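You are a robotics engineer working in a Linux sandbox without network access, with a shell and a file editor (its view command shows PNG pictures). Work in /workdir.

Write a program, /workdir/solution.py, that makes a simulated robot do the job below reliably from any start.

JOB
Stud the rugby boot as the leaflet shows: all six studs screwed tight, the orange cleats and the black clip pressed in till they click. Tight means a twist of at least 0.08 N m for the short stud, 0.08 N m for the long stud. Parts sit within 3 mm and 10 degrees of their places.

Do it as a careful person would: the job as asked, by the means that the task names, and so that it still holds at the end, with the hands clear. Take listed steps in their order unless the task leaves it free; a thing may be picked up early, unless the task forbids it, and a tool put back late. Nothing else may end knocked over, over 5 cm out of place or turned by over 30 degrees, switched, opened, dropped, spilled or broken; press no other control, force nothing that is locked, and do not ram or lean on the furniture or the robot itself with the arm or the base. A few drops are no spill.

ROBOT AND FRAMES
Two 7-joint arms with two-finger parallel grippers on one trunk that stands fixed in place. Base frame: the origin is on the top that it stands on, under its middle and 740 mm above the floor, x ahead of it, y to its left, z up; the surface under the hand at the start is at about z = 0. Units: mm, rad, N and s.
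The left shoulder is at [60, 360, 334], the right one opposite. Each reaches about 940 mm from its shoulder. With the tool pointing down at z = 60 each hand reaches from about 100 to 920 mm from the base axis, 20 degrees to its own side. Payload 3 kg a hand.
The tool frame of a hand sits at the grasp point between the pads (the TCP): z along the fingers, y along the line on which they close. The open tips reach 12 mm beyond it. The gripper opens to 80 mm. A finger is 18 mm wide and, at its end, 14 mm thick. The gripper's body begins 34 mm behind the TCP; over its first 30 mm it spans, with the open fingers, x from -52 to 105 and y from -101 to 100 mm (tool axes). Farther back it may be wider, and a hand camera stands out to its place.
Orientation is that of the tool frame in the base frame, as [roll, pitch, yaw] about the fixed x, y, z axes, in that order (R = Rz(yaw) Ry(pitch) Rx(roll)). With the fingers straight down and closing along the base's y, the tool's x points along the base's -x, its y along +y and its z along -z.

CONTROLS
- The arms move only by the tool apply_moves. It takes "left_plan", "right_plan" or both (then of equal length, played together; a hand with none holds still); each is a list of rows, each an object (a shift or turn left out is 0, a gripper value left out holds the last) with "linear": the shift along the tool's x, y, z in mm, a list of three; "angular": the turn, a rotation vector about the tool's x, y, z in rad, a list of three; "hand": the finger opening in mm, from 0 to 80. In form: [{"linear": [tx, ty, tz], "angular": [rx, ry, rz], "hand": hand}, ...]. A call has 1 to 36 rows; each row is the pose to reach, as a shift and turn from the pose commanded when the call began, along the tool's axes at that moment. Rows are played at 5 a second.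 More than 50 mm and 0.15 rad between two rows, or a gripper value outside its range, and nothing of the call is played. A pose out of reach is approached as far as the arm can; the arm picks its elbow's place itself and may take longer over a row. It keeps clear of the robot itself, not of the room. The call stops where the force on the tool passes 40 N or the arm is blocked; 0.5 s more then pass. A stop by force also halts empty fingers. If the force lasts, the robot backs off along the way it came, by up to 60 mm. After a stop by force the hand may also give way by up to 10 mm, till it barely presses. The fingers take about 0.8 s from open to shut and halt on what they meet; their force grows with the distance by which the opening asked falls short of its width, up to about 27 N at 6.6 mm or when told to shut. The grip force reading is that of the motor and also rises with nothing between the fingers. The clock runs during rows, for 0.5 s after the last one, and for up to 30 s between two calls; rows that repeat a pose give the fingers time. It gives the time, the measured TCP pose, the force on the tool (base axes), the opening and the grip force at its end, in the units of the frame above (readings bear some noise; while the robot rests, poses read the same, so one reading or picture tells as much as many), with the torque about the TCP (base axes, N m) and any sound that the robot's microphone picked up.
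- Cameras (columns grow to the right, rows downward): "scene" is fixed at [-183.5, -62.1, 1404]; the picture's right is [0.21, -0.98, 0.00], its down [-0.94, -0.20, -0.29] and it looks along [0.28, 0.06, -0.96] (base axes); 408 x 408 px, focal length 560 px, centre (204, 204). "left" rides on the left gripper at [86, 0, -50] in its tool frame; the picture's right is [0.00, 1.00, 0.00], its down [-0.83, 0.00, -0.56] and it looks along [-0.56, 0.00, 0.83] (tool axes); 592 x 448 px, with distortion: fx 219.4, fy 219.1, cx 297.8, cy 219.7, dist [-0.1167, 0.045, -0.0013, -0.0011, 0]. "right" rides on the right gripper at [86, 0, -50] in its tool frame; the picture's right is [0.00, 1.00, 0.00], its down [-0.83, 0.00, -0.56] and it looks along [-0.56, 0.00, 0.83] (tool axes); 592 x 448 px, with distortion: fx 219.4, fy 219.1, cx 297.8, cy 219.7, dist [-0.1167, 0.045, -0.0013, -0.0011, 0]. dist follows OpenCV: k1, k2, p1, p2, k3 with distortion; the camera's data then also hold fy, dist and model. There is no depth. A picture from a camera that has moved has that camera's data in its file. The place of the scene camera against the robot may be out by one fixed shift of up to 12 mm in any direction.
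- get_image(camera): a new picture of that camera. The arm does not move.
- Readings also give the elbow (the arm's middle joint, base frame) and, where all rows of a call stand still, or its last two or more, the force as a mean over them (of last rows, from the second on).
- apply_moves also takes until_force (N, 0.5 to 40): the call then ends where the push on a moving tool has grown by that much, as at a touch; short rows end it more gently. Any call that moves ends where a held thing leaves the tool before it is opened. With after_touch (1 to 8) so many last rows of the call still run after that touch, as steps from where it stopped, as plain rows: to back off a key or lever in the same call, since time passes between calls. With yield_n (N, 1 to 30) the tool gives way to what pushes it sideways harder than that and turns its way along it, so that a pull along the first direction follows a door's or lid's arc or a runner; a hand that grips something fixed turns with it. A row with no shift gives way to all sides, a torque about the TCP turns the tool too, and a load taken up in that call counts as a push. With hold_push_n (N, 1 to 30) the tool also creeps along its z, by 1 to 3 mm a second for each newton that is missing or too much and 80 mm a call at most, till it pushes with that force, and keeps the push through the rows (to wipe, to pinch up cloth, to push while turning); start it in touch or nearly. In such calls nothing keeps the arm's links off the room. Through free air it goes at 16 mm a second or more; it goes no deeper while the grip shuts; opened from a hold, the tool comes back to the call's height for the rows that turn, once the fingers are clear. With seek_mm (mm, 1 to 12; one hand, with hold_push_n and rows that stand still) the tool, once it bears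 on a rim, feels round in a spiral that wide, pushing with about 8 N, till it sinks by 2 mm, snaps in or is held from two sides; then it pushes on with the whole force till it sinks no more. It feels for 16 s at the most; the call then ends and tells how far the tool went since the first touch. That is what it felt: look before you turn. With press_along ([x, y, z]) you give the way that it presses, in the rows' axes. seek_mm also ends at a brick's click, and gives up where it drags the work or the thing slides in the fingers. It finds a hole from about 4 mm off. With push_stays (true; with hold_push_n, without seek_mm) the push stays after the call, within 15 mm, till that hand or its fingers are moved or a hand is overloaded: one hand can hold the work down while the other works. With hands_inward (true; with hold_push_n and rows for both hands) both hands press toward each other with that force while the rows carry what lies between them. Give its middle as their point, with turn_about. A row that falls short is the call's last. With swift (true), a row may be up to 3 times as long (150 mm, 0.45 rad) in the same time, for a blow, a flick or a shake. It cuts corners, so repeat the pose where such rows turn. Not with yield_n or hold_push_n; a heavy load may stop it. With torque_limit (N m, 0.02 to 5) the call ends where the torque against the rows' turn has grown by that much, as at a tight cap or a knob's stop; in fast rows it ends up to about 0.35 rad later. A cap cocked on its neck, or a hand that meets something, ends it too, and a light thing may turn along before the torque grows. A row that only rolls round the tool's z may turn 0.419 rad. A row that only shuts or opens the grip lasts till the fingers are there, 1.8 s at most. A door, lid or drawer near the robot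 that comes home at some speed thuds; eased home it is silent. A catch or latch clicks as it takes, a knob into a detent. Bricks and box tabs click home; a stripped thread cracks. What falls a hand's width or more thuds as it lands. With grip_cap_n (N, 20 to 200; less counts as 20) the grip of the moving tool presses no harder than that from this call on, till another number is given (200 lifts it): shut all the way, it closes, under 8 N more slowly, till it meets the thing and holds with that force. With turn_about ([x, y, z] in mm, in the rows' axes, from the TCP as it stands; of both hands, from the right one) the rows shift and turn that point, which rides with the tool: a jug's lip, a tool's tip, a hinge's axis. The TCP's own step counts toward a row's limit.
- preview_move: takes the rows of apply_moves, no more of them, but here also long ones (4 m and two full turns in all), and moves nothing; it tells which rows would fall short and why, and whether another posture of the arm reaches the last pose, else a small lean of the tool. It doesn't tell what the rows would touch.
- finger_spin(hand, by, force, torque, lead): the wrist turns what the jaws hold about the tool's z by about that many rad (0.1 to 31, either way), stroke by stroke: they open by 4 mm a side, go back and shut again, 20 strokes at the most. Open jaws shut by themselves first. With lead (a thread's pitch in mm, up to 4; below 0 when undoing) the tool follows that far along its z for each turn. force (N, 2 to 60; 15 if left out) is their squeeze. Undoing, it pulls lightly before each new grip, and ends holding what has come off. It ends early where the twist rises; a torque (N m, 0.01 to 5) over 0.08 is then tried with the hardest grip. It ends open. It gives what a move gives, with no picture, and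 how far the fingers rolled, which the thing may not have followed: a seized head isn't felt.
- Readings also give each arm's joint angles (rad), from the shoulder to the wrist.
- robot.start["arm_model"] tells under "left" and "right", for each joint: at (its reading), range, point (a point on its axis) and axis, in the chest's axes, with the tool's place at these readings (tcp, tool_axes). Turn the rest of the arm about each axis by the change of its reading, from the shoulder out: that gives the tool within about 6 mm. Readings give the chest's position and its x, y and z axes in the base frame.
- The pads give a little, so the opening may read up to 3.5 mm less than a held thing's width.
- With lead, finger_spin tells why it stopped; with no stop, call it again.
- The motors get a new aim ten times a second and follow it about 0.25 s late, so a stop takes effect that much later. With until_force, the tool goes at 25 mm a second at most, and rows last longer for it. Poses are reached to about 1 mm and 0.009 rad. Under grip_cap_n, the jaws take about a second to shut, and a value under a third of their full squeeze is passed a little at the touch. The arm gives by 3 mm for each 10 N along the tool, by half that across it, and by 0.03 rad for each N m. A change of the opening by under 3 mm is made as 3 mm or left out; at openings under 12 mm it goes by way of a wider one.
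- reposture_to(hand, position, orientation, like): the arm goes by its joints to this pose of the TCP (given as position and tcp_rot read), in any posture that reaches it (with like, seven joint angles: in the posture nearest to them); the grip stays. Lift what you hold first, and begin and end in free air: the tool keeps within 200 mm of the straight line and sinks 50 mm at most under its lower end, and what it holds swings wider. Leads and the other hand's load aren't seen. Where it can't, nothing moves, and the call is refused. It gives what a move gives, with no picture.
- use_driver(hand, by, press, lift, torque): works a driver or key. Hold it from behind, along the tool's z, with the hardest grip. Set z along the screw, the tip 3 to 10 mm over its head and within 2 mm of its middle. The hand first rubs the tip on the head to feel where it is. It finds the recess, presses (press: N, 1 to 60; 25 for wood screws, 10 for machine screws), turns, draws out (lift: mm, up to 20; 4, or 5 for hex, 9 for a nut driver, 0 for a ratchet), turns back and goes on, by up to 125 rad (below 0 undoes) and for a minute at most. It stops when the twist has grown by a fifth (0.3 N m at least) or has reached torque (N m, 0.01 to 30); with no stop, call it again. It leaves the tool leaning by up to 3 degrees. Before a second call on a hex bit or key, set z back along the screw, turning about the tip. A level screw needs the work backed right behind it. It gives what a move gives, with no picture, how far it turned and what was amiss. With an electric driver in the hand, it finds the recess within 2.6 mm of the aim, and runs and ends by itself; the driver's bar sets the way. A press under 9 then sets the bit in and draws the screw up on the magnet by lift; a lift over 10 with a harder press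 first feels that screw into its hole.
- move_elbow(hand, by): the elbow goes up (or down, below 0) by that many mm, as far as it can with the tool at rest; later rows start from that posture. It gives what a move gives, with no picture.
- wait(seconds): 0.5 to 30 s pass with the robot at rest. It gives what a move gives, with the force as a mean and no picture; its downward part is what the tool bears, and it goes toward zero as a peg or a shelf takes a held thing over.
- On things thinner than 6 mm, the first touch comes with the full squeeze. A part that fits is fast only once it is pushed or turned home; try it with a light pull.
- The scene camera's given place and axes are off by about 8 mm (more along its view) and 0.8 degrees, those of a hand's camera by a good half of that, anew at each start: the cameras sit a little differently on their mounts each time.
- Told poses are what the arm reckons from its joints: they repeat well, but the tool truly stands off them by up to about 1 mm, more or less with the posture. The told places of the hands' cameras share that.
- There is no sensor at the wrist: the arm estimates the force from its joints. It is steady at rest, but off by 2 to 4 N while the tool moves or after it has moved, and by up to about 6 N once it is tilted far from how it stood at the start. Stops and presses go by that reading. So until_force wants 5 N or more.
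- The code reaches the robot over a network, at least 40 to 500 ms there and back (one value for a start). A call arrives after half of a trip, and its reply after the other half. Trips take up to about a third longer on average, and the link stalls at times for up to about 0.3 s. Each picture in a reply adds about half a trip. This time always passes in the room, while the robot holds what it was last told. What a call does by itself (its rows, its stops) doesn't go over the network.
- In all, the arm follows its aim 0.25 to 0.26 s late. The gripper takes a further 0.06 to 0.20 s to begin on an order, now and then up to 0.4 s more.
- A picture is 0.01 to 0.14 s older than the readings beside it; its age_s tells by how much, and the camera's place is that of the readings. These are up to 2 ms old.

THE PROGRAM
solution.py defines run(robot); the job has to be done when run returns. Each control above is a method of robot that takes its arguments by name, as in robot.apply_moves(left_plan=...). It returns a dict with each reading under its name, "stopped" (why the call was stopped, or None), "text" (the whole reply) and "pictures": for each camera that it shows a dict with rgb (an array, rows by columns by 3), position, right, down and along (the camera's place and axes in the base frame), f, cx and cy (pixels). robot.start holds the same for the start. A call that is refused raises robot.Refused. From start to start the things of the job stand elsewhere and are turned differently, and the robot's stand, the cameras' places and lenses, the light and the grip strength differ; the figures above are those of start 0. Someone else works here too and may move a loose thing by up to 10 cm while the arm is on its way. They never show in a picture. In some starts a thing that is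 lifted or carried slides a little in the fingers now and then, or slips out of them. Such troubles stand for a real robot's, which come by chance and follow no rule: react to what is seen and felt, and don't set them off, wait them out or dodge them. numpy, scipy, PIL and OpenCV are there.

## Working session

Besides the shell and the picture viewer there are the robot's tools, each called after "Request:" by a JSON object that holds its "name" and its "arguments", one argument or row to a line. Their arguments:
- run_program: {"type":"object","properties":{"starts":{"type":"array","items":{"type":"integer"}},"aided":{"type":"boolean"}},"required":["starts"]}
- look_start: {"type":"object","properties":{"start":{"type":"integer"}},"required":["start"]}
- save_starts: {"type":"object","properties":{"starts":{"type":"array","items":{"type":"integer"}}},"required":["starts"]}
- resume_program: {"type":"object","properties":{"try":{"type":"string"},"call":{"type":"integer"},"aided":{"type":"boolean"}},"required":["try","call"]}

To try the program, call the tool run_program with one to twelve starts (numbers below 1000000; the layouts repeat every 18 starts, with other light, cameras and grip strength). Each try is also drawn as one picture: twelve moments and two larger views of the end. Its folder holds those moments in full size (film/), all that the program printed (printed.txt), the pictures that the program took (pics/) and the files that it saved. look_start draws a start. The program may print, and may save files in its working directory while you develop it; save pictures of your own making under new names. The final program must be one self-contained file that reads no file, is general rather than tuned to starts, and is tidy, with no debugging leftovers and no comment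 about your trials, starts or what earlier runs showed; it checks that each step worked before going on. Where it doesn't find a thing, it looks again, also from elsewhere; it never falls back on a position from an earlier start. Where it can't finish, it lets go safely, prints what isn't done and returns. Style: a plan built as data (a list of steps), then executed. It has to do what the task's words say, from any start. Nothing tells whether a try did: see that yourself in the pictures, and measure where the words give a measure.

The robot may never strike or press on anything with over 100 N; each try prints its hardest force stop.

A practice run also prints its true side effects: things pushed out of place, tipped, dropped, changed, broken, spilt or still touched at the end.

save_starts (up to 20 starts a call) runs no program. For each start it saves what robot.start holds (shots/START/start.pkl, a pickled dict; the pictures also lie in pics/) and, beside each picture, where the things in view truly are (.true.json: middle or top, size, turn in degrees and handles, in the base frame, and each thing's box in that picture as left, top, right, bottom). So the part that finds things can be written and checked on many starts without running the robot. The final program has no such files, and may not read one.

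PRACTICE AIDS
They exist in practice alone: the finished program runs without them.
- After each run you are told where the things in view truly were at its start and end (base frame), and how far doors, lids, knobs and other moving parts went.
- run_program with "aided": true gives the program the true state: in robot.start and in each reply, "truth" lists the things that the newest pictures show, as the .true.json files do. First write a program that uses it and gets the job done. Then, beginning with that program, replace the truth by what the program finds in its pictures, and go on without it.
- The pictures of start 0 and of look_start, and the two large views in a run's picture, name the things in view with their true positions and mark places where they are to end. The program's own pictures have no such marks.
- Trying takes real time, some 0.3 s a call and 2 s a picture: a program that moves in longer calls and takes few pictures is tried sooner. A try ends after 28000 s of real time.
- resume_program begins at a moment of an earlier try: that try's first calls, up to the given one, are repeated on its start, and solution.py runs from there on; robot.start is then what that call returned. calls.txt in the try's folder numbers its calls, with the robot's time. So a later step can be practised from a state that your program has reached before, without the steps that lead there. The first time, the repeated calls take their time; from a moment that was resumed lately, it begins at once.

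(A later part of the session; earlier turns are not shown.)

```bash
cd /workdir/dev; cat src/63_match.py src/65_plan.py src/70_rig.py
```

```text
# ---------------------------------------------------------------- measuring a part

FINE = 0.4
RARE_REST = 0.98
COLOUR_WEIGHT = {"long stud": 2.0, "short stud": 1.0, "cleat": 3.0, "clip": 1.0}


@cache
def facets(kind):
    """For each convex piece of a part: its middle height, its triangles and their normals."""
    hulls = [ConvexHull(piece) for piece in (SHAPES[kind].foot, *SHAPES[kind].body)]
    return [(hull.points[:, 2].mean(), hull.points[hull.simplices], hull.equations[:, :3]) for hull in hulls]


def sketch(part, eye, half):
    """A part as it would show on the level grid through its middle: its normals, and how much of its own colour."""
    p, R = part.pose()
    n, centre, local_eye = round(half / FINE), part.middle(), (eye - p) @ R
    image, sight = np.zeros((2 * n + 1, 2 * n + 1, 4), np.float32), unit(centre - eye)
    for z, triangles, normals in sorted(facets(part.kind), key=lambda piece: -abs(piece[0] - local_eye[2])):
        front = ((local_eye - triangles[:, 0]) * normals).sum(1) > 0
        rays, normals = p + triangles[front] @ R.T - eye, normals[front] @ R.T
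        level = eye + rays * (centre[2] - eye[2]) / rays[..., 2:]
        pixels = np.round(16 * ((level - centre)[..., 1::-1] / FINE + n)).astype(np.int32)
        mirrors_the_room = np.clip(0.6 + 0.7 * (sight[2] - 2 * (normals @ sight) * normals[:, 2]), 0, 1)
        colours = np.where(part.kind == "short stud", mirrors_the_room, 1.0) * (z > 0 or "stud" not in part.kind)
        for triangle, normal, colour in zip(pixels, normals, colours):
            cv2.fillConvexPoly(image, triangle, (*normal, colour), shift=4)
    return image


def edge_field(image, floor=None):
    """The direction of the edges as doubled angles, about 1 long on a clear edge, however faint."""
    gx, gy = np.gradient(blurred(image, 0.5, FINE), FINE, axis=(0, 1))
    xx, yy, xy = (gx * gx).sum(-1), (gy * gy).sum(-1), (gx * gy).sum(-1)
    floor = floor or 4 * np.quantile(xx + yy, 0.4) + 1e-4
    return np.dstack([xx - yy, 2 * xy]) / (blurred(xx + yy, 1.2, FINE) + floor)[..., None]


def evidence(view, scene, guess, half):
    """The edges and the part's colour round a guess, as a view shows them on the level grid."""
    points = grid(guess.middle(), np.eye(3), half, half, FINE)
    rgb, solids = view.sample(points), scene.solids()
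    shown = view.shows(points) & ~hidden(view.p, points, solids)
    bare = shown & ~hidden(view.p, points + (points - view.p) * 0.3, solids)
    bare = bare if bare.mean() > 0.2 else np.ones_like(bare)
    counted = shown & bare if guess.kind in ("clip", "short stud") else shown
    colour = blurred(likeness(guess.kind, (rgb + 4) / (np.median(rgb[bare], 0) + 4)) * counted, 0.4, FINE)
    colour = np.clip(colour / max(np.sort(colour, None)[-400], 0.5), 0, 1)
    return np.dstack([edge_field(tones(rgb)) * shown[..., None], np.where(counted, colour, 0.5)]).astype(np.float32)


def agreement(part, eye, seen, half):
    """How well a part explains the evidence, for each shift along the table; about 1 for a perfect match."""
    image, weight = sketch(part, eye, half), COLOUR_WEIGHT[part.kind]
    edges, fill = edge_field(image * vec(1, 1, 1, 0.5), 0.05), blurred(image[..., 3], 0.6, FINE)
    pattern = np.dstack([edges / norm(edges).sum() ** 0.5 / 30, weight * fill / 2000]).astype(np.float32)
    return cv2.matchTemplate(seen, pattern, cv2.TM_CCORR) - weight * (fill * fill).sum() / 4000


def match_part(views, scene, guess, reach, rests, yaws):
    """The pose near a guess in which a part best explains the views, its score and its lead over other poses."""
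    half = 42 if guess.kind == "clip" else 26
    seen = [evidence(view, scene, guess, half + reach) for view in views]

    def tried(part):
        first, *others = (agreement(part, view.p, image, half) for view, image in zip(views, seen))
        score = (first + sum(ndimage.maximum_filter(other, 3) for other in others)) / len(views)
        i, j = np.unravel_index(score.argmax(), score.shape)
        return (score[i, j] * (1 if part.rest == SHAPES[part.kind].ready else RARE_REST),
                replace(part, xy=guess.xy + vec(i, j) * FINE - reach))

    def refined(part, steps):
        for step in steps:
            score, part = max((tried(replace(part, yaw=part.yaw + k * step)) for k in range(-2, 3)), key=lambda f: f[0])
        return score, part

    found = sorted((tried(replace(guess, rest=rest, yaw=yaw)) for rest in rests for yaw in yaws), key=lambda f: -f[0])
    distinct = []
    for _, part in found:
        if len(distinct) < 4 and not any(alike(part, other) for _, other in distinct):
            distinct.append(refined(part, (0.06,)))
    (lead, best), *rivals = sorted(distinct, key=lambda f: -f[0])
    return *refined(best, (0.025,))[::-1], lead - max((score for score, _ in rivals), default=0)


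def alike(a, b):
    """Whether two parts rest the same way, near enough."""
    period = 2 if a.rest in ("upright", "inverted") else 1
    return a.rest == b.rest and (abs(wrap(period * (a.yaw - b.yaw))) < 0.6 or period == 2 and "stud" in a.kind)


# ---------------------------------------------------------------- choosing grips, spots and views

HOVER = 40.0
TIP_CLEARANCE = 2.8
SEAT_TO_TCP = 13.5
SEAT_TO_PINCH, PINCH_STANDOFF = 9.0, 3.3
VIEW_DISTANCES = (130, 155, 190, 235)
NO_HOLD_COST = 16.0
DIAGONAL_COST = {"cleat": 0.7, "clip": 2.0}
PITCHES = np.r_[-0.66:-0.3:0.04, -0.28:0.9:0.07]


@dataclass
class Poses:
    """Tool poses, each with its opening, its cost and the way by which the hand comes and leaves."""
    p: np.ndarray
    R: np.ndarray
    opening: np.ndarray
    cost: np.ndarray
    back: np.ndarray
    width: np.ndarray

    @classmethod
    def of(cls, p, R, opening, cost=0.0, width=0.0):
        n = np.zeros(len(p))
        return cls(p, R, opening + n, cost + n, np.zeros_like(p), width + n)

    def __getitem__(self, index):
        return Poses(*(v[index] for v in vars(self).values()))

    def __len__(self):
        return len(self.cost)

    def hover(self):
        return self.p + self.back * HOVER


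def tip_depth(R):
    """How far the lowest corner of the fingers lies under the TCP."""
    return -TIP * R[..., 2, 2] + 9 * np.abs(R[..., 2, 0])


def righting(part, closing, pitch):
    """For grips with these closing axes: the pitch to add so that the part comes nearest to its
    ready rest, and the angle that is then left."""
    shape = SHAPES[part.kind]
    tilt = np.radians(shape.rests[shape.ready][0])
    ups = np.array([[0, s * np.sin(tilt), np.cos(tilt)] for s in (1, -1)]) @ part.pose()[1].T
    added = np.clip(pitch + np.arctan2(np.cross(ups, UP) @ closing.T, ups[:, 2:]), -0.43, 0.75) - pitch
    left = np.arccos(np.clip(apply(exp_rot(added[..., None] * closing), ups[:, None])[..., 2], -1, 1))
    return np.take_along_axis(added, left.argmin(0)[None], 0)[0], left.min(0)


def loose_grips(part):
    """Grips from all sides that are good enough to carry a part to an open spot."""
    askew, pitch, shift, style = combinations(np.radians(np.arange(0, 360, 7.5)), PITCHES, (0, -4, 4), range(4))
    spare, aside, awkward = vec((13, 0, 0), (7, 0, 1), (44, 18, 3), (44, -18, 3))[style].T
    R = tool(part.yaw + askew, pitch)
    corners = part.corners()
    level = unit(R[:, :, 0] * vec(1, 1, 0))
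    across = R[:, :, 1] @ (corners - part.middle()).T * (np.abs(level @ (corners - part.middle()).T) < 11)
    weights = [np.exp(2 * (side - side.max(1, keepdims=True))) for side in (across, -across)]
    near, far = (weight @ corners / weight.sum(1, keepdims=True) for weight in weights)
    p = (near + far) / 2 - 6 * R[:, :, 2] + shift[:, None] * level
    p += aside[:, None] * R[:, :, 1]
    p[:, 2] = np.maximum(p[:, 2], part.floor + TIP_CLEARANCE + tip_depth(R))
    local = (corners - p[:, None]) @ R
    inside = np.minimum(TIP - local[..., 2], 9 - np.abs(local[..., 0]))
    cover = np.min([np.where(weight > 0.2, inside, -9).max(1) for weight in weights], 0)
    width = np.ptp(across, axis=1)
    slant = norm(np.cross(unit(near - far), R[:, :, 1])) + np.abs(np.sin(2 * askew)) ** 3 * DIAGONAL_COST.get(part.kind, 0)
    cost = (4 * slant + 2 * np.abs(pitch) + 0.2 * np.abs(shift) + awkward + 0.3 * np.maximum(4 - cover, 0) ** 2
            + np.abs(np.cos(askew) if part.kind == "clip" else np.sin(askew)) + 15 * righting(part, R[:, :, 1], pitch)[1])
    return Poses.of(p, R, width + spare, cost, width)[(cover > -1) & (width + spare <= 80)]


def pinch(kind):
    """The tool's pose, in the frame of a lying part, when it pinches the foot with the fingers against the seat."""
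    return vec(0, TIP + TIP_CLEARANCE - SHAPES[kind].rests["lying"][1], -SEAT_TO_PINCH), frame(vec(0, -1, 0), -UP)


def final_grips(kind, p, R):
    """The grips from which a part gets fitted or handed over, at its ready poses p (n, 3), R (n, 3, 3)."""
    shape = SHAPES[kind]
    if shape.ready == "upright":
        return Poses.of(np.vstack([p + R[..., 2] * SEAT_TO_TCP] * 2), np.vstack([R @ tool(0), R @ tool(np.pi)]),
                        shape.grip_width + 10, width=shape.grip_width)
    at, axes = pinch(kind)
    return Poses.of(p + R @ (at - PINCH_STANDOFF * UP), R @ axes, max(shape.foot_width + 5, 13), width=shape.foot_width)


def room_for(p, R, opening, things):
    """The room round the hand at each pose; room beside the fingers counts double."""
    if not len(p):
        return np.zeros(0)
    body = box_gaps(placed(HAND_BODY, p, R), np.array([*things, TABLE]), 25).min(-1)
    return np.minimum(body, 2 * box_gaps(placed(finger_boxes(opening), p, R), things, 13).min(-1))


def with_room(poses, things, least):
    """The poses that have room, also on a short way out, with the cost of a tight fit added."""
    room = room_for(poses.p, poses.R, poses.opening, things)
    poses, room = poses[room > least], room[room > least]
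    best = np.zeros(len(poses))
    for slope in (0.0, -0.35, 0.35, -0.7, 0.7, -1.1, 1.1):
        k = np.flatnonzero(best < 0.9 * room)
        p, R, opening = poses.p[k], poses.R[k], poses.opening[k]
        back = UP * np.cos(slope) + unit(R[:, :, 0] * vec(1, 1, 0)) * np.sin(slope)
        way = np.min([room[k], *(room_for(p + back * d, R, opening, things) for d in (8, 20, HOVER))], 0)
        poses.back[k[way > best[k]]] = back[way > best[k]]
        best[k] = np.maximum(best[k], way)
    poses.cost = poses.cost + 40 / (best + 1)
    return poses[best > least]


def reach_cost(side, p, R, things):
    """How awkward each tool pose is for an arm; infinite where it can't take the pose."""
    if not len(p):
        return np.zeros(0)
    q, _ = track(side, REST_JOINTS, *swing(side, REST_JOINTS[6], *rest_pose(side), p, R, fractions(6)))
    q, room = track(side, q[:, -1], p[:, None], R[:, None])
    links = link_boxes(side, q[:, 0])
    cost = 8 * np.maximum(0.3 - room, 0) + 0.5 * np.abs(q[:, 0, 2]) + (50 - box_gaps(links, foreign(side, TRUNK), 50).min(-1)) / 8
    return np.where((room > 0) & (box_gaps(links, foreign(side, things), 1).min(-1) > 0), cost, np.inf)


def ranked(poses, things, handicaps, least):
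    """(side, pose) pairs with room and in reach, best first; handicaps gives a cost for each usable arm."""
    poses, pool = poses[np.argsort(poses.cost)], []
    for k in range(0, len(poses), 400):
        batch = with_room(poses[k:k + 400], things, least)
        for side, handicap in handicaps.items():
            cost = handicap + batch.cost + np.maximum(*(reach_cost(side, p, batch.R, things)
                                                        for p in (batch.p, batch.hover())))
            pool += [(cost[i], side, batch[i]) for i in np.flatnonzero(np.isfinite(cost))]
        pool.sort(key=lambda option: option[0])
        while pool and (k + 400 >= len(poses) or pool[0][0] < poses.cost[k + 400] + 4):
            yield pool.pop(0)[1:]


def set_downs(scene, part, grip, takers):
    """Tool poses that put a gripped part on an open spot, best where one of the takers can get its final hold."""
    shape, things = SHAPES[part.kind], scene.things(part)
    added = righting(part, grip.R[None, :, 1], np.arcsin(grip.R[2:, 0]))[0][0]
    tip = exp_rot(added * grip.R[:, 1])
    corners, axes = (part.corners() - grip.p) @ tip.T, tip @ part.pose()[1]
    facing = heading(-axes[:, 2]) if shape.ready == "lying" else heading(axes[:, 0]) + np.pi / 2
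    spots = scene.open_spots(part)
    k, yaw = combinations(np.arange(len(spots)), np.radians(np.arange(0, 360, 20)))
    holds = final_grips(part.kind, *resting_pose(part.kind, shape.ready, spots[k], yaw))[:len(k)]
    room = room_for(holds.p, holds.R, holds.opening, things)
    holds, cost = holds[room > 14], np.full(len(k), NO_HOLD_COST)
    for side, handicap in takers.items():
        awkward = np.max([reach_cost(side, holds.p + lift * UP, turn(2, askew) @ holds.R, things)
                          for lift, askew in ((0, 0.2), (HOVER, -0.2))], 0)
        cost[room > 14] = np.minimum(cost[room > 14], handicap + awkward)
    spin = turn(2, yaw - facing)
    p = np.c_[spots[k], 0 * k] - spin @ ((corners.max(0) + corners.min(0)) / 2)
    p[:, 2] = max(0.6 - corners[:, 2].min(), TIP_CLEARANCE + tip_depth(tip @ grip.R))
    carried = norm(spots[k] - part.xy)
    cost += (25 - np.maximum(room, 0)) / 4 + carried / 150 + 0.3 * np.abs(wrap(yaw - facing)) + 3 * part.staged * (carried < 60)
    return Poses.of(p, spin @ tip @ grip.R, grip.width + 12, cost)


def view_poses(target, things, near, earlier):
    """Tool poses from which the hand's camera sees a point: from above, or from another side than earlier views."""
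    slants = [0 * UP, *(slant * way for slant in ((0.4, 0.8) if earlier else (0.3, 0.6)) for way in stadium(0, 1, 8)[0])]
    yaw, pitch, reach, k = combinations(np.radians(np.arange(0, 360, 22.5)), (0.0, 0.25), VIEW_DISTANCES, range(len(slants)))
    way, R = unit(UP + np.array(slants)[k]), tool(yaw, pitch)
    eye = target + reach[:, None] * way
    sight = apply(inv(R @ CAMERA_AXES), -way)
    framed = (np.abs(sight[:, 0]) < 0.7 * sight[:, 2]) & (np.abs(sight[:, 1] / sight[:, 2] + 0.35) < 0.43)
    rim = target + 16 * stadium(0, 1, 6)[0]
    blocked = hidden(eye[:, None], rim + 0 * eye[:, None], things).mean(1)
    cost = reach / 70 + 12 * blocked + 0.25 * norm(log_rot(near.T @ R))
    if earlier:
        cost += 8 * (1.3 - np.min([norm(way - unit(view.p - target)) for view in earlier], 0))
    else:
        cost += 3.5 * norm(way - UP)
    return Poses.of(eye - R @ CAMERA_AT, R, 80, cost)[framed & (blocked < 0.7)]


# ---------------------------------------------------------------- the robot and what it knows

EITHER = {"left": 0.0, "right": 0.0}


class Rig:
    def __init__(self, robot):
        self.robot, self.last = robot, robot.start
        self.scene, self.views, self.sweeps = Scene(), [], 0
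        self.aims, self.turned = {}, {}
        self.arms = {side: Arm(self, side) for side in SIDES}

    def call(self, name, **arguments):
        try:
            self.last = getattr(self.robot, name)(**arguments)
        except self.robot.Refused as refusal:
            raise Trouble(f"{name} was refused: {refusal}") from refusal
        return self.last

    def other(self, arm):
        return self.arms[opposite(arm.side)]

    def use(self, side):
        """An arm, with the other one out of its way."""
        self.arms[opposite(side)].retire()
        return self.arms[side]

    def obstacles(self, arm, ignore=None):
        return np.array([TABLE, *self.scene.things(ignore), *self.other(arm).boxes()])

    def look(self, arm):
        arm.line(arm.p)
        return View(self.robot.get_image(camera=arm.side)["pictures"][arm.side], arm)

    def favouring_the_busy_arm(self):
        return {side: 1.0 * arm.resting() for side, arm in self.arms.items()}

    def go(self, options, hover=False, opening=False, ignore=None):
        """Bring a hand to the first of the (side, pose) options that it can reach, or to a short way before it."""
        failed = []
        for side, pose in islice(options, 400):
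            if any(side == s and norm(pose.p - q.p) < 40 and norm(log_rot(q.R.T @ pose.R)) < 0.12 for s, q in failed):
                continue
            arm = self.use(side)
            if opening:
                arm.grip(pose.opening)
            aim = (pose.hover(), pose.R, pose.p, ignore) if hover else (pose.p, pose.R)
            if arm.reach(*aim) or len(failed) % 3 == 0 and arm.retire() and arm.reach(*aim):
                return arm, pose
            failed.append((side, pose))
            if len(failed) > 10:
                break
        return None, None


def opposite(side):
    return SIDES[side == "left"]
```

```bash
cd /workdir/dev; cat src/75_look.py src/80_handle.py
```

```text
# ---------------------------------------------------------------- looking round

SWEEP = ((400, 130, 0.2), (190, 125, 0.45), (310, 340, 0.45))
SWEEP_Z = 370.0
SWEEP_SHIFTS = ((0, 0), (60, -50), (20, 70))
ROUND_THE_BOOT = (((-30, 0, 260), 0.0, 0.3), ((0, -30, 250), 1.57, 0.2), ((30, 0, 260), 3.1, 0.2), ((60, 0, 280), 0.0, 0.45))
LEAFLET_PUSH = 40.0
LEAST_MATCH = {"long stud": 1.1, "short stud": 0.85, "cleat": 1.5, "clip": 1.1}


def look_from(rig, arm, eye, yaw, pitch):
    """The view from a camera position, as a list that is empty if the arm can't get there."""
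    R = tool(yaw, pitch)
    p = eye - R @ CAMERA_AT
    arm.grip(80)
    return [rig.look(arm)] if arm.reach(p, R) or arm.retire() and arm.reach(p, R) else []


def sweep(rig):
    """Views of the whole table from both hands, each time from other places."""
    dx, dy = SWEEP_SHIFTS[rig.sweeps % len(SWEEP_SHIFTS)]
    rig.sweeps += 1
    views = []
    for side in sorted(SIDES, key=rig.favouring_the_busy_arm().get):
        arm = rig.use(side)
        for x, y, pitch in SWEEP:
            views += look_from(rig, arm, vec(x + dx, -MIRROR[side] * (y + dy), SWEEP_Z), 0.0, pitch)
    return views


def find_boot(rig):
    """Find the boot, and learn on it how each hand's camera sits on its mount."""
    scene = rig.scene
    views = sweep(rig)
    pose, score = match_sole(views, vec(320, 0, SOLE_Z, 0, 0, 0), PLACES, 260, np.radians(np.arange(-30, 31, 2)), 1.5)
    if score < 0.03:
        raise Trouble("the boot's sockets do not show in the pictures")
    scene.boot = scene.jig = pose
    for side in sorted(SIDES, key=rig.favouring_the_busy_arm().get):
        arm, s = rig.use(side), MIRROR[side]
        close = [view for eye, yaw, pitch in ROUND_THE_BOOT
                 for view in look_from(rig, arm, pose[:3] * vec(1, 1, 0) + eye * vec(1, s, 1), s * yaw, pitch)]
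        sightings = [sighting for view in close for sighting in sight_boot(view, scene.boot, PLACES)[1]]
        scene.boot, arm.camera_fix, agreeing = fit_boot(sightings, scene.boot, np.zeros(6))
        if len(agreeing) < 18:
            arm.camera_fix = np.zeros(6)
            raise Trouble(f"the {side} camera shows only {len(agreeing)} clear sockets and slots in {len(close)} views")
        views += close
    scene.jig = scene.boot
    for view in views:
        view.correct(rig.arms[view.side].camera_fix)
    rig.views = views


def survey(rig, least=0.33):
    """Map the table afresh: the leaflet, the other things on it and the loose parts."""
    scene = rig.scene
    views, rig.views = rig.views or sweep(rig), []
    leaflet, agreeing = locate_leaflet(views, scene.jig)
    if agreeing > 1.0:
        scene.leaflet = leaflet
    elif scene.leaflet is None:
        raise Trouble("the leaflet does not show in the pictures")
    table = TableMap(views, scene)
    scene.bins, scene.flats = table.bins(), table.flats(scene)
    scene.parts = table.parts(scene, least)


def choose(rig, kind):
    """The loose part of a kind to go on with; the table is searched again if none is known."""
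    for least in (0.33, 0.2, 0.12, None):
        parts = [part for part in rig.scene.parts if part.kind == kind]
        if parts:
            return min(parts, key=lambda part: (part.failures, not part.staged, part.seen_by is None))
        if least:
            survey(rig, least)
    raise Trouble(f"no loose {kind} shows on the table")


def inspect(rig, part, handicaps):
    """Measure a part from close by, from several sides if its pose is in doubt; forget it if it isn't there."""
    scene, views, least = rig.scene, [], LEAST_MATCH[part.kind]
    while len(views) < 3:
        near = rig.arms[min(handicaps, key=handicaps.get)].R
        poses = view_poses(part.middle(), scene.tall_things(), near, views)
        arm, _ = rig.go(ranked(poses, scene.things(), handicaps, 10), opening=True)
        if not arm:
            break
        handicaps = {arm.side: 0.0}
        views.append(rig.look(arm))
        seen, score, lead = match_part(views, scene, part, 20, SHAPES[part.kind].rests, np.radians(np.arange(0, 360, 15)))
        plain = seen.rest == "lying" and part.kind != "clip" and score > 1.2 * least and lead > 0.15 * score
        if plain or score < 0.5 * least:
            break
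    if not views:
        part.failures += 1
        raise Trouble(f"no hand gets a view of the {part.kind} at {np.round(part.xy)}")
    scene.parts.remove(part)
    if score > least:
        others = [other for other in scene.parts if norm(other.xy - seen.xy) > 9]
        scene.parts = [replace(seen, seen_by=views[0].side, floor=scene.floor(seen.xy)), *others]


def confirm(rig, arm, part):
    """The part as the hand sees it from just before the grip, or None if it no longer lies as it did."""
    view = rig.look(arm)
    corners = part.corners()
    if (view.shows(corners) & ~hidden(view.p, corners, rig.scene.tall_things())).mean() < 0.7:
        return part
    seen, score, _ = match_part([view], rig.scene, part, 8, [part.rest], [part.yaw])
    if score > 0.55 * LEAST_MATCH[part.kind] and norm(seen.xy - part.xy) < 5 and abs(wrap(seen.yaw - part.yaw)) < 0.13:
        return seen
    part.seen_by = None
    return None


def make_room(rig):
    """Slide the leaflet's stand a little way back from the parts at its foot."""
    scene = rig.scene
    foot, axes = scene.leaflet
    R, way = tool(heading(axes[:, 0]), -0.6), axes[:, 0]
    touch = foot + way * 55 + UP * 130
    options = Poses.of((touch - way * 20)[None], R[None], 80)
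    arm, _ = rig.go([(side, options[0]) for side in sorted(SIDES, key=rig.favouring_the_busy_arm().get)], opening=True)
    if not arm:
        raise Trouble("no hand reaches the leaflet")
    scene.leaflet_slid = True
    arm.line(touch + way * LEAFLET_PUSH, step=3, until_force=14)
    arm.line(touch - way * 20)
    survey(rig)


# ---------------------------------------------------------------- getting a part into the hand

HANDOVER_AT = vec(330, 0, 300)
PAD_GIVE = 1.5


def check_held(arm, width, slack=2.5):
    """Raise unless the fingers stand as far apart as the part between them is wide."""
    if abs(arm.gap() + PAD_GIVE - width) > slack or arm.gap() < 1.5:
        raise Trouble(f"the {arm.side} fingers stand {arm.gap():.1f} mm apart on a part {width:.0f} mm wide")


def pick(rig, arm, part, grip, final):
    """From just before a grip: look again, then take the part and lift it. False if it lies elsewhere."""
    seen = confirm(rig, arm, part)
    if not seen:
        return False
    spin = turn(2, (seen.yaw - part.yaw) * final)
    p, R = seen.middle() + spin @ (grip.p - part.middle()), spin @ grip.R
    try:
        arm.line(p + grip.back * 20, R)
        arm.settle(p + grip.back * 3, R, within=0.6, until_force=12)
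        arm.line(p, step=1.5)
        if final and part.rest == "lying":
            arm.line(p - R[:, 0] * (PINCH_STANDOFF + 2.5), step=2)
        arm.grip(0)
        check_held(arm, grip.width, 2.5 if final else 0.7 * grip.width)
    except Trouble:
        part.seen_by, part.failures = None, part.failures + 1
        arm.grip(grip.opening)
        arm.line(p + grip.back * HOVER, R)
        raise
    rig.scene.parts.remove(part)
    arm.laden, width = True, arm.gap() + PAD_GIVE
    arm.line(arm.p + grip.back * HOVER, step=12)
    check_held(arm, width, 4.0)
    return True


def relocate(rig, part, takers, room):
    """Carry a part to an open spot; False if no hand has that much room to grip it."""
    scene, things = rig.scene, rig.scene.things(part)
    grips = ranked(loose_grips(part), things, rig.favouring_the_busy_arm(), room)
    arm, grip = rig.go(grips, hover=True, opening=True, ignore=part)
    if not arm:
        return False
    spots = list(islice(ranked(set_downs(scene, part, grip, takers), things, {arm.side: 0.0}, 4), 200))
    if not spots:
        part.failures += 1
        raise Trouble(f"there is no open spot for the {part.kind}")
    if pick(rig, arm, part, grip, final=False):
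        width = arm.gap() + PAD_GIVE
        _, down = rig.go(spots, hover=True)
        if down is None:
            raise Trouble(f"no open spot is in reach for the {part.kind}")
        check_held(arm, width, 4.0)
        set_down(arm, down)
        moved = down.R @ grip.R.T
        scene.parts.append(Part(part.kind, SHAPES[part.kind].ready, (down.p + moved @ (part.middle() - grip.p))[:2],
                                part.yaw + heading(moved[:, 0]), staged=True))
    return True


def set_down(arm, down):
    arm.line(down.p + down.back * 12)
    arm.line(down.p, step=2, until_force=7)
    arm.grip(arm.gap() + 13)
    arm.laden = False
    arm.line(down.hover(), step=15)


def let_go(rig):
    """Lay whatever the hands still hold on open spots of the table."""
    holding = [arm for arm in rig.arms.values() if arm.opening == 0 and arm.gap() > 1.5]
    for arm in rig.arms.values():
        arm.laden = arm in holding
    for arm in holding:
        spots = rig.scene.open_spots(None)
        k, yaw = combinations(np.arange(len(spots)), np.radians(np.arange(0, 360, 45)))
        downs = Poses.of(np.c_[spots[k], 0 * k + TIP + TIP_CLEARANCE], tool(yaw), arm.gap() + 13, norm(spots[k] - arm.p[:2]) / 100)
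        _, down = rig.go(ranked(downs, rig.scene.things(), {arm.side: 0.0}, 14), hover=True)
        if down is None:
            raise Trouble(f"no open spot is in reach of the {arm.side} hand")
        set_down(arm, down)
        rig.scene.parts = []


def hand_over(rig, giver, kind):
    """Pass a part that is pinched at its foot to the other hand, which takes it along its axis."""
    taker, shape, s = rig.other(giver), SHAPES[kind], MIRROR[giver.side]
    R = frame(vec(0, s, -1), vec(0, -s, -1))
    axes = frame(R[:, 0], R[:, 2]) @ turn(2, s * np.pi / 2)
    taker.grip(shape.grip_width + 10)
    giver.travel(HANDOVER_AT, R)
    giver.settle(HANDOVER_AT, R)
    check_held(giver, shape.foot_width)
    at, pinching = pinch(kind)
    p = giver.measured()[0] - R @ pinching.T @ at - axes[:, 2] * SEAT_TO_TCP
    taker.travel(p - axes[:, 2] * 50, axes)
    try:
        taker.line(p - axes[:, 2] * 20)
        taker.settle(p, until_force=12)
        taker.grip(0)
        check_held(taker, shape.grip_width, 5.0)
    except Trouble:
        taker.grip(shape.grip_width + 16)
        taker.line(p - axes[:, 2] * 60, step=20)
        raise
    giver.grip(shape.foot_width + 14)
    giver.laden, taker.laden = False, True
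    taker.line(p - axes[:, 2] * 60, step=20)
    giver.retire()
    check_held(taker, shape.grip_width)
    return taker


def fitters(rig, place):
    """The arms that can work at a place, each with a cost that grows as it nears its own base."""
    distances = {side: norm((rig.scene.mouth(place) - SHOULDER[side])[:2]) for side in SIDES}
    return {side: max(400 - r, 0) / 25 for side, r in distances.items() if r > 325}


def free_up(rig, part, takers):
    """Bring a part to where it can be taken for fitting, making room for that if need be."""
    scene = rig.scene
    foot, axes = scene.leaflet
    if relocate(rig, part, takers, 4.0):
        return
    if not scene.leaflet_slid and (foot[:2] - part.xy) @ axes[:2, 0] < 150:
        make_room(rig)
    elif not relocate(rig, part, takers, 0.1):
        part.failures += 1
        raise Trouble(f"no hand has room to grip the {part.kind} at {np.round(part.xy)}")


def fetch(rig, place):
    """Get a part for a place into a hand, ready to be fitted; gives that arm."""
    scene, shape = rig.scene, SHAPES[place.kind]
    takers = {side if shape.ready == "upright" else opposite(side): cost for side, cost in fitters(rig, place).items()}
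    for _ in range(20):
        part = choose(rig, place.kind)
        grips = final_grips(part.kind, *(v[None] for v in part.pose()))
        options = list(ranked(grips, scene.things(part), takers, 6)) if part.rest == shape.ready else []
        if part.seen_by is None:
            inspect(rig, part, {options[0][0]: 0.0} if options and part.staged else rig.favouring_the_busy_arm())
            continue
        arm, grip = rig.go(options, hover=True, opening=True, ignore=part)
        if not arm:
            free_up(rig, part, takers)
        elif pick(rig, arm, part, grip, final=True):
            return arm if shape.ready == "upright" else hand_over(rig, arm, part.kind)
    raise Trouble(f"no {place.kind} could be taken")
```

```bash
cd /workdir/dev; cat src/85_fit.py src/90_job.py; cat log.py e_full.py e_part.py build.sh tr.sh lg.sh res.sh
```

```text
# ---------------------------------------------------------------- fitting a part

FOOT_TO_TCP = SEAT_TO_TCP + 5
SEARCH = np.array([(0, 0), (1.7, 0), (-1.7, 0), (0.8, 1.4), (-0.8, -1.4), (0.8, -1.4), (-0.8, 1.4),
                   (3.4, 0), (-3.4, 0), (5, 0), (-5, 0), (0, 0)]) @ np.eye(2, 3)
START_TURN = 1.2
THREAD_PITCH, THREAD_TURN = 0.8, 26.0
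TIGHTENING_TORQUE = 0.12
PRESS_FORCE = 32.0
FOREFOOT, FOREFOOT_HALF_WIDTH = vec(1, -50, 0), 44.0
FINGER_THICKNESS = 14.0


def fitting_axes(scene, arm):
    return tool(MIRROR[arm.side] * np.pi / 2 + scene.boot[5] / 100)


def measure_boot(rig, arm, place):
    """Measure the boot anew from above a place; tells whether the place's own mouth is open."""
    scene = rig.scene
    places = [other for other in PLACES if other is place or other not in scene.fitted]
    for height, aside in ((70, 45), (90, 75), (120, 60)):
        R = fitting_axes(scene, arm)
        arm.travel(scene.mouth(place) + height * UP - aside * R[:, 0], R)
        pose, sightings = sight_boot(rig.look(arm), scene.boot, places)
        is_open = any(seen is place for _, seen, _ in sightings)
        if is_open or len(sightings) > 2:
            scene.boot = pose
        if is_open or place in scene.fitted:
            break
    return is_open


def reseat(rig, arm):
    """Push a boot that has rolled aside on its jig back with the back of a finger; tells whether there was need."""
    scene = rig.scene
    home, across = scene.on_jig(FOREFOOT), boot_axes(scene.jig)[1][:, 0]
    aside = (scene.on_boot(FOREFOOT) - home) @ across
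    if abs(aside) < 7:
        return False
    out = across * np.sign(aside)
    end = home + out * (FOREFOOT_HALF_WIDTH + arm.gap() / 2 + FINGER_THICKNESS) - 3 * UP
    start = end + out * (abs(aside) + 8)
    arm.travel(start + 60 * UP, fitting_axes(scene, arm))
    if not arm.line(start, until_force=10)["stopped"]:
        arm.line(end, step=1.5, rest=2)
        scene.boot = scene.boot - np.r_[across * aside, 0, 0, 0]
    arm.line(start, step=10)
    arm.line(start + 60 * UP)
    return True


def look_at_place(rig, arm, place):
    """See that the boot sits on its jig, and where; tells whether a place is open."""
    is_open = measure_boot(rig, arm, place)
    return measure_boot(rig, arm, place) if reseat(rig, arm) else is_open


def bear_down(arm, mouth, depth):
    """Lower the hand by small steps till its part bears on the boot, or would be that deep in a mouth."""
    free = arm.push()
    for z in mouth[2] + FOOT_TO_TCP - np.arange(1.8, depth, 1.3):
        arm.line(np.r_[arm.p[:2], z], step=1.5, rest=2)
        if arm.push() - free + 3 * (arm.measured()[0][2] - z) > 5:
            break


def sole_rise(before, after, mouth):
    """By how much the sole round a mouth lies higher in one view than in another; None if it is quite unlike."""
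    points = grid(mouth, np.eye(3), 24, 24, 0.5)
    shown = np.all([view.shows(points) & ~hidden(view.p, points, box(mouth + 20 * UP, (11, 11, 22))[None])
                    for view in (before, after)], 0)

    def pattern(view, rise):
        tone = tones(view.sample(points + rise * UP))
        return np.tanh(10 * (blurred(tone, 0.5, 0.5) - blurred(tone, 3, 0.5)))[shown].ravel()

    match, rise = max((np.corrcoef(pattern(before, 0), pattern(after, rise))[0, 1], rise) for rise in np.arange(-3, 12, 0.5))
    return rise if match > 0.45 else None


def catch_thread(rig, arm, place):
    """Set a stud on its socket and turn it a little; tells whether the boot then follows a light pull.

    A boot that has crept on its jig is drawn back by the stud that has caught.
    """
    scene = rig.scene
    start, R, mouth, free = arm.p, arm.R, scene.mouth(place), arm.push()
    bear_down(arm, mouth, 6)
    arm.line(arm.p, R @ turn(2, START_TURN))
    before, bearing = rig.look(arm), np.r_[arm.p[:2], arm.measured()[0][2]]
    for lift in (7, 13):
        arm.line(bearing + lift * UP, step=3)
        rise = sole_rise(before, rig.look(arm), mouth)
        if free - arm.push() > 3.5 if rise is None else rise > 3.2:
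            crept = (mouth - scene.on_jig(place.at)) * vec(1, 1, 0)
            back = crept * (1 - 2 / norm(crept)) if norm(crept) > 4 else 0 * crept
            arm.line(bearing - back + 4 * UP, step=3)
            arm.line(bearing - back, step=2)
            scene.boot = scene.boot - np.r_[back / 2, 0, 0, 0]
            return True
    arm.line(start + 4 * UP, R, step=4)
    return False


def snap_in(rig, arm, place):
    """Lower a cleat or the clip, and press it home if its tongue has entered; tells whether it snapped in."""
    start, free, mouth = arm.p, arm.push(), rig.scene.mouth(place)
    bear_down(arm, mouth, 9)
    if arm.measured()[0][2] - mouth[2] < FOOT_TO_TCP - 1.5:
        while not snapped(rig.last) and arm.push() - free < PRESS_FORCE and arm.p[2] > mouth[2] and not rig.last["stopped"]:
            arm.line(arm.p - 1.3 * UP, rest=1)
    if snapped(rig.last):
        return True
    arm.line(start + 2 * UP, step=4)
    return False


def snapped(reply):
    return "snap" in reply["text"] or "click" in reply["text"]


def insert(rig, place, engage):
    """Fetch a part and engage it in its place, trying round the aim that worked last; gives the arm."""
    scene, arm = rig.scene, fetch(rig, place)
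    habit = arm.side, SHAPES[place.kind].ready
    for offset in rig.aims.get(habit, 0 * UP) + SEARCH:
        if not look_at_place(rig, arm, place):
            raise Trouble(f"the place for the {place.kind} does not show")
        R = fitting_axes(scene, arm)
        arm.settle(scene.mouth(place) + (FOOT_TO_TCP + 4) * UP + R @ offset, R, within=0.4)
        check_held(arm, SHAPES[place.kind].grip_width)
        if engage(rig, arm, place):
            rig.aims[habit] = offset
            scene.fitted.append(place)
            return arm
    arm.line(arm.p + 50 * UP)
    raise Trouble(f"the {place.kind} does not enter its place")


def leave(rig, arm, place):
    """Open the fingers, lift the hand off a fitted part, and see that the part has stayed."""
    arm.line(arm.measured()[0])
    arm.grip(SHAPES[place.kind].grip_width + 11)
    arm.laden = False
    arm.line(arm.p + 50 * UP, step=15)
    if look_at_place(rig, arm, place):
        rig.scene.fitted.remove(place)
        raise Trouble(f"the {place.kind} has not stayed in its place")


def press_in(rig, place):
    if place not in rig.scene.fitted:
        leave(rig, insert(rig, place, snap_in), place)


def tighten(rig, arm, place):
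    """Turn a stud down its thread; tells whether its twist rose to the tightening torque at the thread's end."""
    for _ in range(5):
        reply = arm.call("finger_spin", hand=arm.side, by=20, force=20, torque=TIGHTENING_TORQUE, lead=THREAD_PITCH)
        arm.opening = arm.gap()
        rig.turned[place] += reply["fingers rolled"]
        if "rose to the torque" in reply["text"] and rig.turned[place] > THREAD_TURN:
            return True
        if "nothing" in reply["text"]:
            break
    return False


def return_to_stud(rig, place):
    """Bring open fingers round a stud that is started in its socket; gives that arm, or None if the stud is gone."""
    scene, sides = rig.scene, fitters(rig, place)
    arm = rig.use(min(sides, key=sides.get))
    arm.grip(SHAPES[place.kind].grip_width + 14)
    if look_at_place(rig, arm, place):
        scene.fitted.remove(place)
        return None
    arm.travel(scene.mouth(place) + 50 * UP, fitting_axes(scene, arm))
    arm.settle(scene.mouth(place) + (SEAT_TO_TCP + 2.5) * UP, until_force=10)
    return arm


def screw_in(rig, place):
    arm = return_to_stud(rig, place) if place in rig.scene.fitted else None
    if not arm:
        arm, rig.turned[place] = insert(rig, place, catch_thread), 0.0
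    tight = tighten(rig, arm, place)
    leave(rig, arm, place)
    if not tight:
        raise Trouble(f"the {place.kind} is not tight after {rig.turned[place]:.0f} rad")


# ---------------------------------------------------------------- the job

TRIES = 6


@dataclass(frozen=True)
class Step:
    name: str
    action: object
    arguments: tuple = ()


def clear_hands(rig):
    let_go(rig)
    for arm in rig.arms.values():
        arm.retire()


def make_plan():
    """The steps, in the leaflet's order."""
    plan = [Step("find the boot", find_boot), Step("map the table", survey)]
    for k, place in enumerate(PLACES):
        number = sum(other.kind == place.kind for other in PLACES[:k + 1])
        verb, action = ("screw in", screw_in) if "stud" in place.kind else ("press in", press_in)
        plan.append(Step(f"{verb} {place.kind} {number}", action, (place,)))
    return [*plan, Step("take the hands clear", clear_hands)]


def carry_out(rig, step):
    """Do a step, starting it again with empty hands after any trouble; tells whether it worked."""
    for attempt in range(TRIES):
        try:
            if attempt:
                let_go(rig)
            step.action(rig, *step.arguments)
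            return True
        except Trouble as trouble:
            print(f"{step.name}: {trouble}")
    return False


def run(robot):
    rig, plan = Rig(robot), make_plan()
    while plan and carry_out(rig, plan[0]):
        plan.pop(0)
    if plan:
        carry_out(rig, plan[-1])
        print("Not done:", "; ".join(step.name for step in plan[:-1] or plan))
    else:
        print("The boot is studded.")
# ---- logging
import inspect as I
def _note(rig,r):
    T=r.get('truth') or []; rig.T=getattr(rig,'T',[]); rig.lastT=T
    for t in T:
        if t['name'] not in KIND: rig.T=[x for x in rig.T if x['name']!=t['name']]+[t]
    return T
_call=Rig.call
def call(s,name,**k):
    r=_call(s,name,**k); s.calls=getattr(s,'calls',0)+1
    side=k.get('hand') or ('left' if 'left_plan' in k else 'right')
    where='>'.join(f.function for f in I.stack(0)[1:6][::-1] if f.function not in('play','call','run','<module>'))
    with open('log.txt','a') as f: print(s.calls,name[:5],where,st(s.arms[side]),s.arms[side].joints(),[e[:100] for e in extra(r)] or '',file=f)
    return r
Rig.call=call
def look(s,arm,tag=None):
    names=[f.function for f in I.stack(0)[1:5] if f.function not in('look_from','<listcomp>')]
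    arm.line(arm.p); r=s.robot.get_image(camera=arm.side); s.calls+=1; _note(s,r); dump(s,arm.side,r,tag or names[0])
    v=View(r['pictures'][arm.side],arm); v.r=r; v.n=s.calls; return v
Rig.look=look
def loose(T): return [true_part(t) for t in T if t['name'] in KIND and t['centre'][2]<40]
def merge(rig,parts):
    for p in parts:
        rig.scene.parts=[q for q in rig.scene.parts if not(q.kind==p.kind and norm(q.xy-p.xy)<8)]+[p]
_ir=Arm.in_reach
def in_reach(s,p,R):
    s.rig.calls=getattr(s.rig,'calls',0)+1; rb=s.rig.robot
    class P:
        def preview_move(_,**k): P.r=rb.preview_move(**k); return P.r
    s.rig.robot=P()
    try: ok=_ir(s,p,R)
    finally: s.rig.robot=rb
    if not ok:
        with open('log.txt','a') as f: print('## preview',s.rig.calls,s.side,p[-1],P.r['text'].replace('\n',' ')[:600],file=f)
    return ok
Arm.in_reach=in_reach
# ---- tracing
def L(*a):
    with open('log.txt','a') as f: print('##',*a,file=f)
def short(p): return f"{p.kind} {p.rest} {p.xy.round(1)} y{np.degrees(wrap(p.yaw)):.0f} f{p.floor:.0f}"
def nearest(rig,p):
    c=[q for q in loose(getattr(rig,'lastT',[])) if q.kind==p.kind]
    if not c: return ''
    q=min(c,key=lambda q:norm(q.xy-p.xy)); return f"true {q.rest} d{(p.xy-q.xy).round(1)} dy{np.degrees(wrap(p.yaw-q.yaw)):.0f}"
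_mp=match_part
def match_part(views,scene,guess,reach,rests,yaws):
    r=_mp(views,scene,guess,reach,rests,yaws); L('match',len(views),short(r[0]),f's{r[1]:.2f} l{r[2]:.2f}',nearest(RIG,r[0])); return r
_sr=sole_rise
def sole_rise(*a):
    r=_sr(*a); L('rise',r); return r
_sb=sight_boot
def sight_boot(v,pose,places):
    r=_sb(v,pose,places); L('boot',r[0],len(r[1]),tshow(v.r) if v.r.get('truth') else ''); return r
_sv=survey
def survey(rig,*a):
    _sv(rig,*a); L('survey',rig.scene.leaflet[0],[(p.kind,p.xy.round()) for p in rig.scene.parts])
_ll=locate_leaflet
def locate_leaflet(*a):
    r=_ll(*a); L('leaflet score',r[1]); return r
_co=carry_out
def carry_out(rig,step):
    global RIG; RIG=rig; rig.calls=getattr(rig,'calls',0); L('STEP',step.name)
    pickle.dump(freeze(rig),open(f'state_{rig.calls:04d}.state','wb'))
    r=_co(rig,step); L('END',step.name,r); TL.append(f"{rig.calls}@{rig.last['time']:.0f}"); return r
def freeze(rig):
    S=rig.scene
    return dict(scene={**vars(S),'parts':[vars(p) for p in S.parts],'fitted':[PLACES.index(p) for p in S.fitted]},aims=rig.aims,turned={PLACES.index(p):v for p,v in rig.turned.items()},sweeps=rig.sweeps,arms={s:{k:v for k,v in vars(a).items() if k!='rig'} for s,a in rig.arms.items()})
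def thaw(rig,d):
    s=d['scene']; rig.scene=Scene(**{**s,'parts':[Part(**p) for p in s['parts']],'fitted':[PLACES[k] for k in s['fitted']]}); rig.aims=d['aims']; rig.turned={PLACES[k]:v for k,v in d.get('turned',{}).items()}; rig.sweeps=d['sweeps']
    for side,a in d['arms'].items(): vars(rig.arms[side]).update(a)
_TI=Trouble.__init__
def _ti(s,m): _TI(s,m); L('TROUBLE',m)
Trouble.__init__=_ti
TL=[]
_run=run
def run(robot):
    try: _run(robot)
    finally: print(*TL)
_mk=make_plan
def make_plan():
    P=_mk(); return [P[k] for k in (0,1,8,11,12,2,6,13)]
#!/bin/bash
# build.sh [experiment.py]
cd /workdir/dev; cat src/*.py > sol.py
if [ -n "$1" ]; then cat sol.py dbg.py $1 > ../solution.py; else cp sol.py ../solution.py; fi
#!/bin/bash
# tr.sh run [before] [after] : log lines round each trouble
grep -B${2:-3} -A${3:-0} "## TROUBLE" /workdir/runs/$1/log.txt | sed -E 's/ +/ /g; s/carry_out>//g; s/\[ /[/g; s/ apply / /; s/ \(the readings.*//; s/; the commanded.*//; s/ t=[0-9.]+//' | cut -c1-${4:-230}
#!/bin/bash
# lg.sh run from to : compact log
awk -v a=$2 -v b=$3 '{ if ($1!="##") n=$1; if (n>=a && n<=b) print }' /workdir/runs/$1/log.txt | sed -E 's/ \[[-0-9. ]*\] (\[|$)/ \1/; s/\[ +/[/g; s/ +/ /g; s/ apply / /; s/^([0-9]+) [a-z_>]*>([a-z_]+>[a-z_]+>[a-z_]+) /\1 \2 /; s/ right / R /; s/ left / L /' | cut -c1-${4:-200}
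#!/bin/bash
# res.sh statefile body.py : build a solution that starts from a frozen state
cd /workdir/dev; python - "$1" > e_state.py <<'P'
import sys; print('STATE=',open(sys.argv[1],'rb').read())
P
cat >> e_state.py <<'P'
def resumed(robot,calls=0):
    global RIG
    rig=RIG=Rig(robot); thaw(rig,pickle.loads(STATE)); rig.calls=calls
    for a in rig.arms.values(): a.p,a.R=a.measured()
    return rig
P
cat log.py e_full.py e_state.py $2 > e.py; ./build.sh e.py
```

```bash
cd /workdir/dev; cat /workdir/runs/032_start37/printed.txt | cut -c1-400; ./tr.sh 032_start37 3 0 260 | head -120
```

```text
screw in short stud 2: the right hand stopped 2 mm short on its way (stopped in row 8 (right hand): the held thing left the tool; the commanded pose is now the measured one)
press in cleat 1: no clear route for the right hand to [ 223. -150.  180.]
press in cleat 1: the right hand stopped 125 mm short on its way (stopped in row 18 (right hand): the held thing left the tool; the commanded pose is now the measured one)
press in cleat 1: the cleat does not enter its place
press in cleat 1: reposture_to was refused: it found no way there; nothing moved
press in cleat 1: the right hand stopped 29 mm short on its way (stopped in row 9 (right hand): the held thing left the tool; the commanded pose is now the measured one)
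press in cleat 4: no loose cleat shows on the table
press in cleat 4: no loose cleat shows on the table
press in cleat 4: no loose cleat shows on the table
press in cleat 4: no loose cleat shows on the table
press in cleat 4: no loose cleat shows on the table
press in cleat 4: no loose cleat shows on the table
Not done: press in cleat 4; press in clip 1
65@77 65@77 154@366 255@648 350@928 500@1287 597@1568 707@1860 1320@2684 1459@2859 1552@2991 2027@3564 2029@3573
405 relocate>pick>grip>line right p=[433. -186.6 15.3] gap=16.6 F=[0.5 0.3 1. ] [0.29 0.41 0.03 2.62 -0.68 0.08 -1.85] 
406 free_up>relocate>pick>line right p=[432.9 -187.3 55.3] gap=16.6 F=[0.6 2.4 -1.9] [0.14 0.27 0.2 2.67 -0.55 0.18 -1.97] 
408 free_up>relocate>go>reach right p=[419.4 99.9 56.4] gap=0.0 F=[0.7 0.2 0.3] [0.5 0.6 0.39 2.08 -0.56 0.52 -1.83] ['stopped in row 8 (right hand): the held thing left the tool
## TROUBLE the right hand stopped 2 mm short on its way (stopped in row 8 (right hand): the held thing left the tool
--
743 look_at_place>measure_boot>look>line right p=[329.6 2.3 190.4] gap=11.5 F=[0.3 0.7 -0.2] [0.67 -0.05 0.27 2.55 0.03 0.64 -0.65] 
## boot [298.58 -99.78 123.54 0.15 0.02 -9.57] 3 long st [329.0, -5.0, 127.0] y-90.0 t0 [114.0, 141.0] | long st [287.0, -1.0, 127.0] y-95.0 t0 [114.0, 141.0] | short s [319.0, -175.0, 132.0] y-93.0 t0 [120.0, 143.0] | short s [267.0, -126.0, 132.0] y-94.0 t0 
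746 reseat>travel>retire>reach right p=[432.2 -473.3 339.3] gap=11.5 F=[0.5 0.4 -0.8] [-0. -0.51 -0.27 2.54 -0.14 1.1 -0.63] 
## TROUBLE no clear route for the right hand to [223. -150. 180.]
--
843 free_up>relocate>pick>line right p=[296.6 -451.5 54.9] gap=22.6 F=[0.4 -0.3 -1.1] [-2.06 -0.2 2.09 3. 1.34 0.17 1.18] 
## preview 844 right [421.49 -324.73 15.48] right hand would fall short: row 36 (row 36: joint 3, 7 at its end (1 is at the shoulder); short by 6.0 mm and 0.0 rad; another posture of the arm reaches the last pose)
846 free_up>relocate>go>reach right p=[354.7 -411. 115.5] gap=0.0 F=[1.3 -0.7 -0.2] [-0.99 -0.35 1.06 3. 0.79 0.43 -0.57] ['stopped in row 18 (right hand): the held thing left the tool
## TROUBLE the right hand stopped 125 mm short on its way (stopped in row 18 (right hand): the held thing left the tool
--
1060 insert>snap_in>bear_down>line left p=[330. -43.2 137.7] gap=11.0 F=[0. 0.1 5.2] [0.82 0.16 0.15 2.45 -0.04 0.53 -0.57] 
1061 press_in>insert>snap_in>line left p=[329.4 -42.7 144.2] gap=11.0 F=[-0.2 -0.5 -1.5] [0.82 0.14 0.15 2.45 -0.04 0.55 -0.57] 
1062 press_in>insert>line left p=[329.5 -42.3 194.8] gap=11.0 F=[-0.9 -1.4 -0.8] [0.81 0.02 0.17 2.44 -0.01 0.68 -0.6 ] 
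## TROUBLE the cleat does not enter its place
--
1112 insert>fetch>pick>line right p=[228.7 -573.8 55.3] gap=12.2 F=[1. 1.9 -1.7] [0.94 0.93 -1.34 2.9 1.51 0.94 -1.04] 
1113 fetch>hand_over>grip>line left p=[430.2 474.5 339.9] gap=22.6 F=[-1.4 -0.2 0.4] [-0.28 -0.5 -0.02 2.55 -0.01 1.09 -0.74] 
1115 hand_over>travel>retire>reach right p=[430.4 -474.3 340.8] gap=12.2 F=[1. 0. -0.4] [1.62 1.02 -2.16 2.48 0.79 1.44 -1.43] 
## TROUBLE reposture_to was refused: it found no way there; nothing moved
--
1204 insert>fetch>pick>line right p=[270. 241.7 55.5] gap=12.2 F=[0.9 0.7 -0.8] [1.37 0.71 -0.14 1.78 0.15 0.75 -0. ] 
1205 fetch>hand_over>grip>line left p=[430.5 474.4 340. ] gap=22.8 F=[-0.5 -2.5 0.1] [-0.28 -0.5 -0.02 2.55 -0.01 1.09 -0.74] 
1207 fetch>hand_over>travel>reach right p=[329.6 19.8 279.3] gap=0.0 F=[1.2 -0.5 -0.3] [0.92 -0.3 0.01 2.67 1.2 0.46 -1.64] ['heard: thud', 'stopped in row 9 (right hand): the held thing left the tool
## TROUBLE the right hand stopped 29 mm short on its way (stopped in row 9 (right hand): the held thing left the tool
--
1632 sweep>look_from>look>line right p=[384.9 -410.7 287.5] gap=79.9 F=[0.8 3.1 1. ] [-0.17 -0.34 0.04 2.5 -0.04 1.42 -0.11] 
## leaflet score 2.6058714389801025
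## survey [505.55 -99.86 0. ] [('clip', array([411., -40.])), ('short stud', array([420., 453.])), ('short stud', array([87., -41.])), ('short stud', array([141., -83.]))]
## TROUBLE no loose cleat shows on the table
--
1711 sweep>look_from>look>line left p=[385.5 410.4 287.6] gap=79.9 F=[1. -0.1 1. ] [-0.06 -0.33 -0.06 2.5 -0.07 1.42 -0.08] 
## leaflet score 2.6287763118743896
## survey [505.45 -99.86 0. ] [('clip', array([411., -40.])), ('short stud', array([420., 448.])), ('short stud', array([86., -41.])), ('short stud', array([142., -78.]))]
## TROUBLE no loose cleat shows on the table
--
1790 sweep>look_from>look>line right p=[385.5 -410. 287.9] gap=79.9 F=[0. 3.3 1.2] [-0.16 -0.33 0.04 2.5 -0.04 1.42 -0.11] 
## leaflet score 2.651323080062866
## survey [506.04 -99.86 0. ] [('clip', array([411., -40.])), ('short stud', array([421., 447.])), ('short stud', array([86., -42.]))]
## TROUBLE no loose cleat shows on the table
--
1869 sweep>look_from>look>line left p=[385.8 409.9 287.5] gap=79.9 F=[0.1 -1.1 2.5] [-0.17 -0.34 0.04 2.5 -0.04 1.42 -0.11] 
## leaflet score 2.6359031200408936
## survey [505.55 -99.86 0. ] [('clip', array([411., -40.])), ('short stud', array([420., 449.])), ('short stud', array([86., -45.]))]
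## TROUBLE no loose cleat shows on the table
--
1948 sweep>look_from>look>line right p=[386. -410.1 287.3] gap=79.9 F=[-0.6 2.7 0.7] [-0.17 -0.33 0.04 2.5 -0.04 1.41 -0.11] 
## leaflet score 2.7257368564605713
## survey [506.34 -99.86 0. ] [('clip', array([412., -41.])), ('short stud', array([421., 452.])), ('short stud', array([85., -41.]))]
## TROUBLE no loose cleat shows on the table
--
2026 sweep>look_from>look>line left p=[385.2 410.2 287.8] gap=79.9 F=[0.4 0.3 0.1] [-0.16 -0.34 0.04 2.5 -0.04 1.42 -0.11] 
## leaflet score 2.6599912643432617
## survey [505.5 -99.86 0. ] [('clip', array([411., -41.])), ('short stud', array([420., 452.])), ('short stud', array([86., -41.]))]
## TROUBLE no loose cleat shows on the table
```

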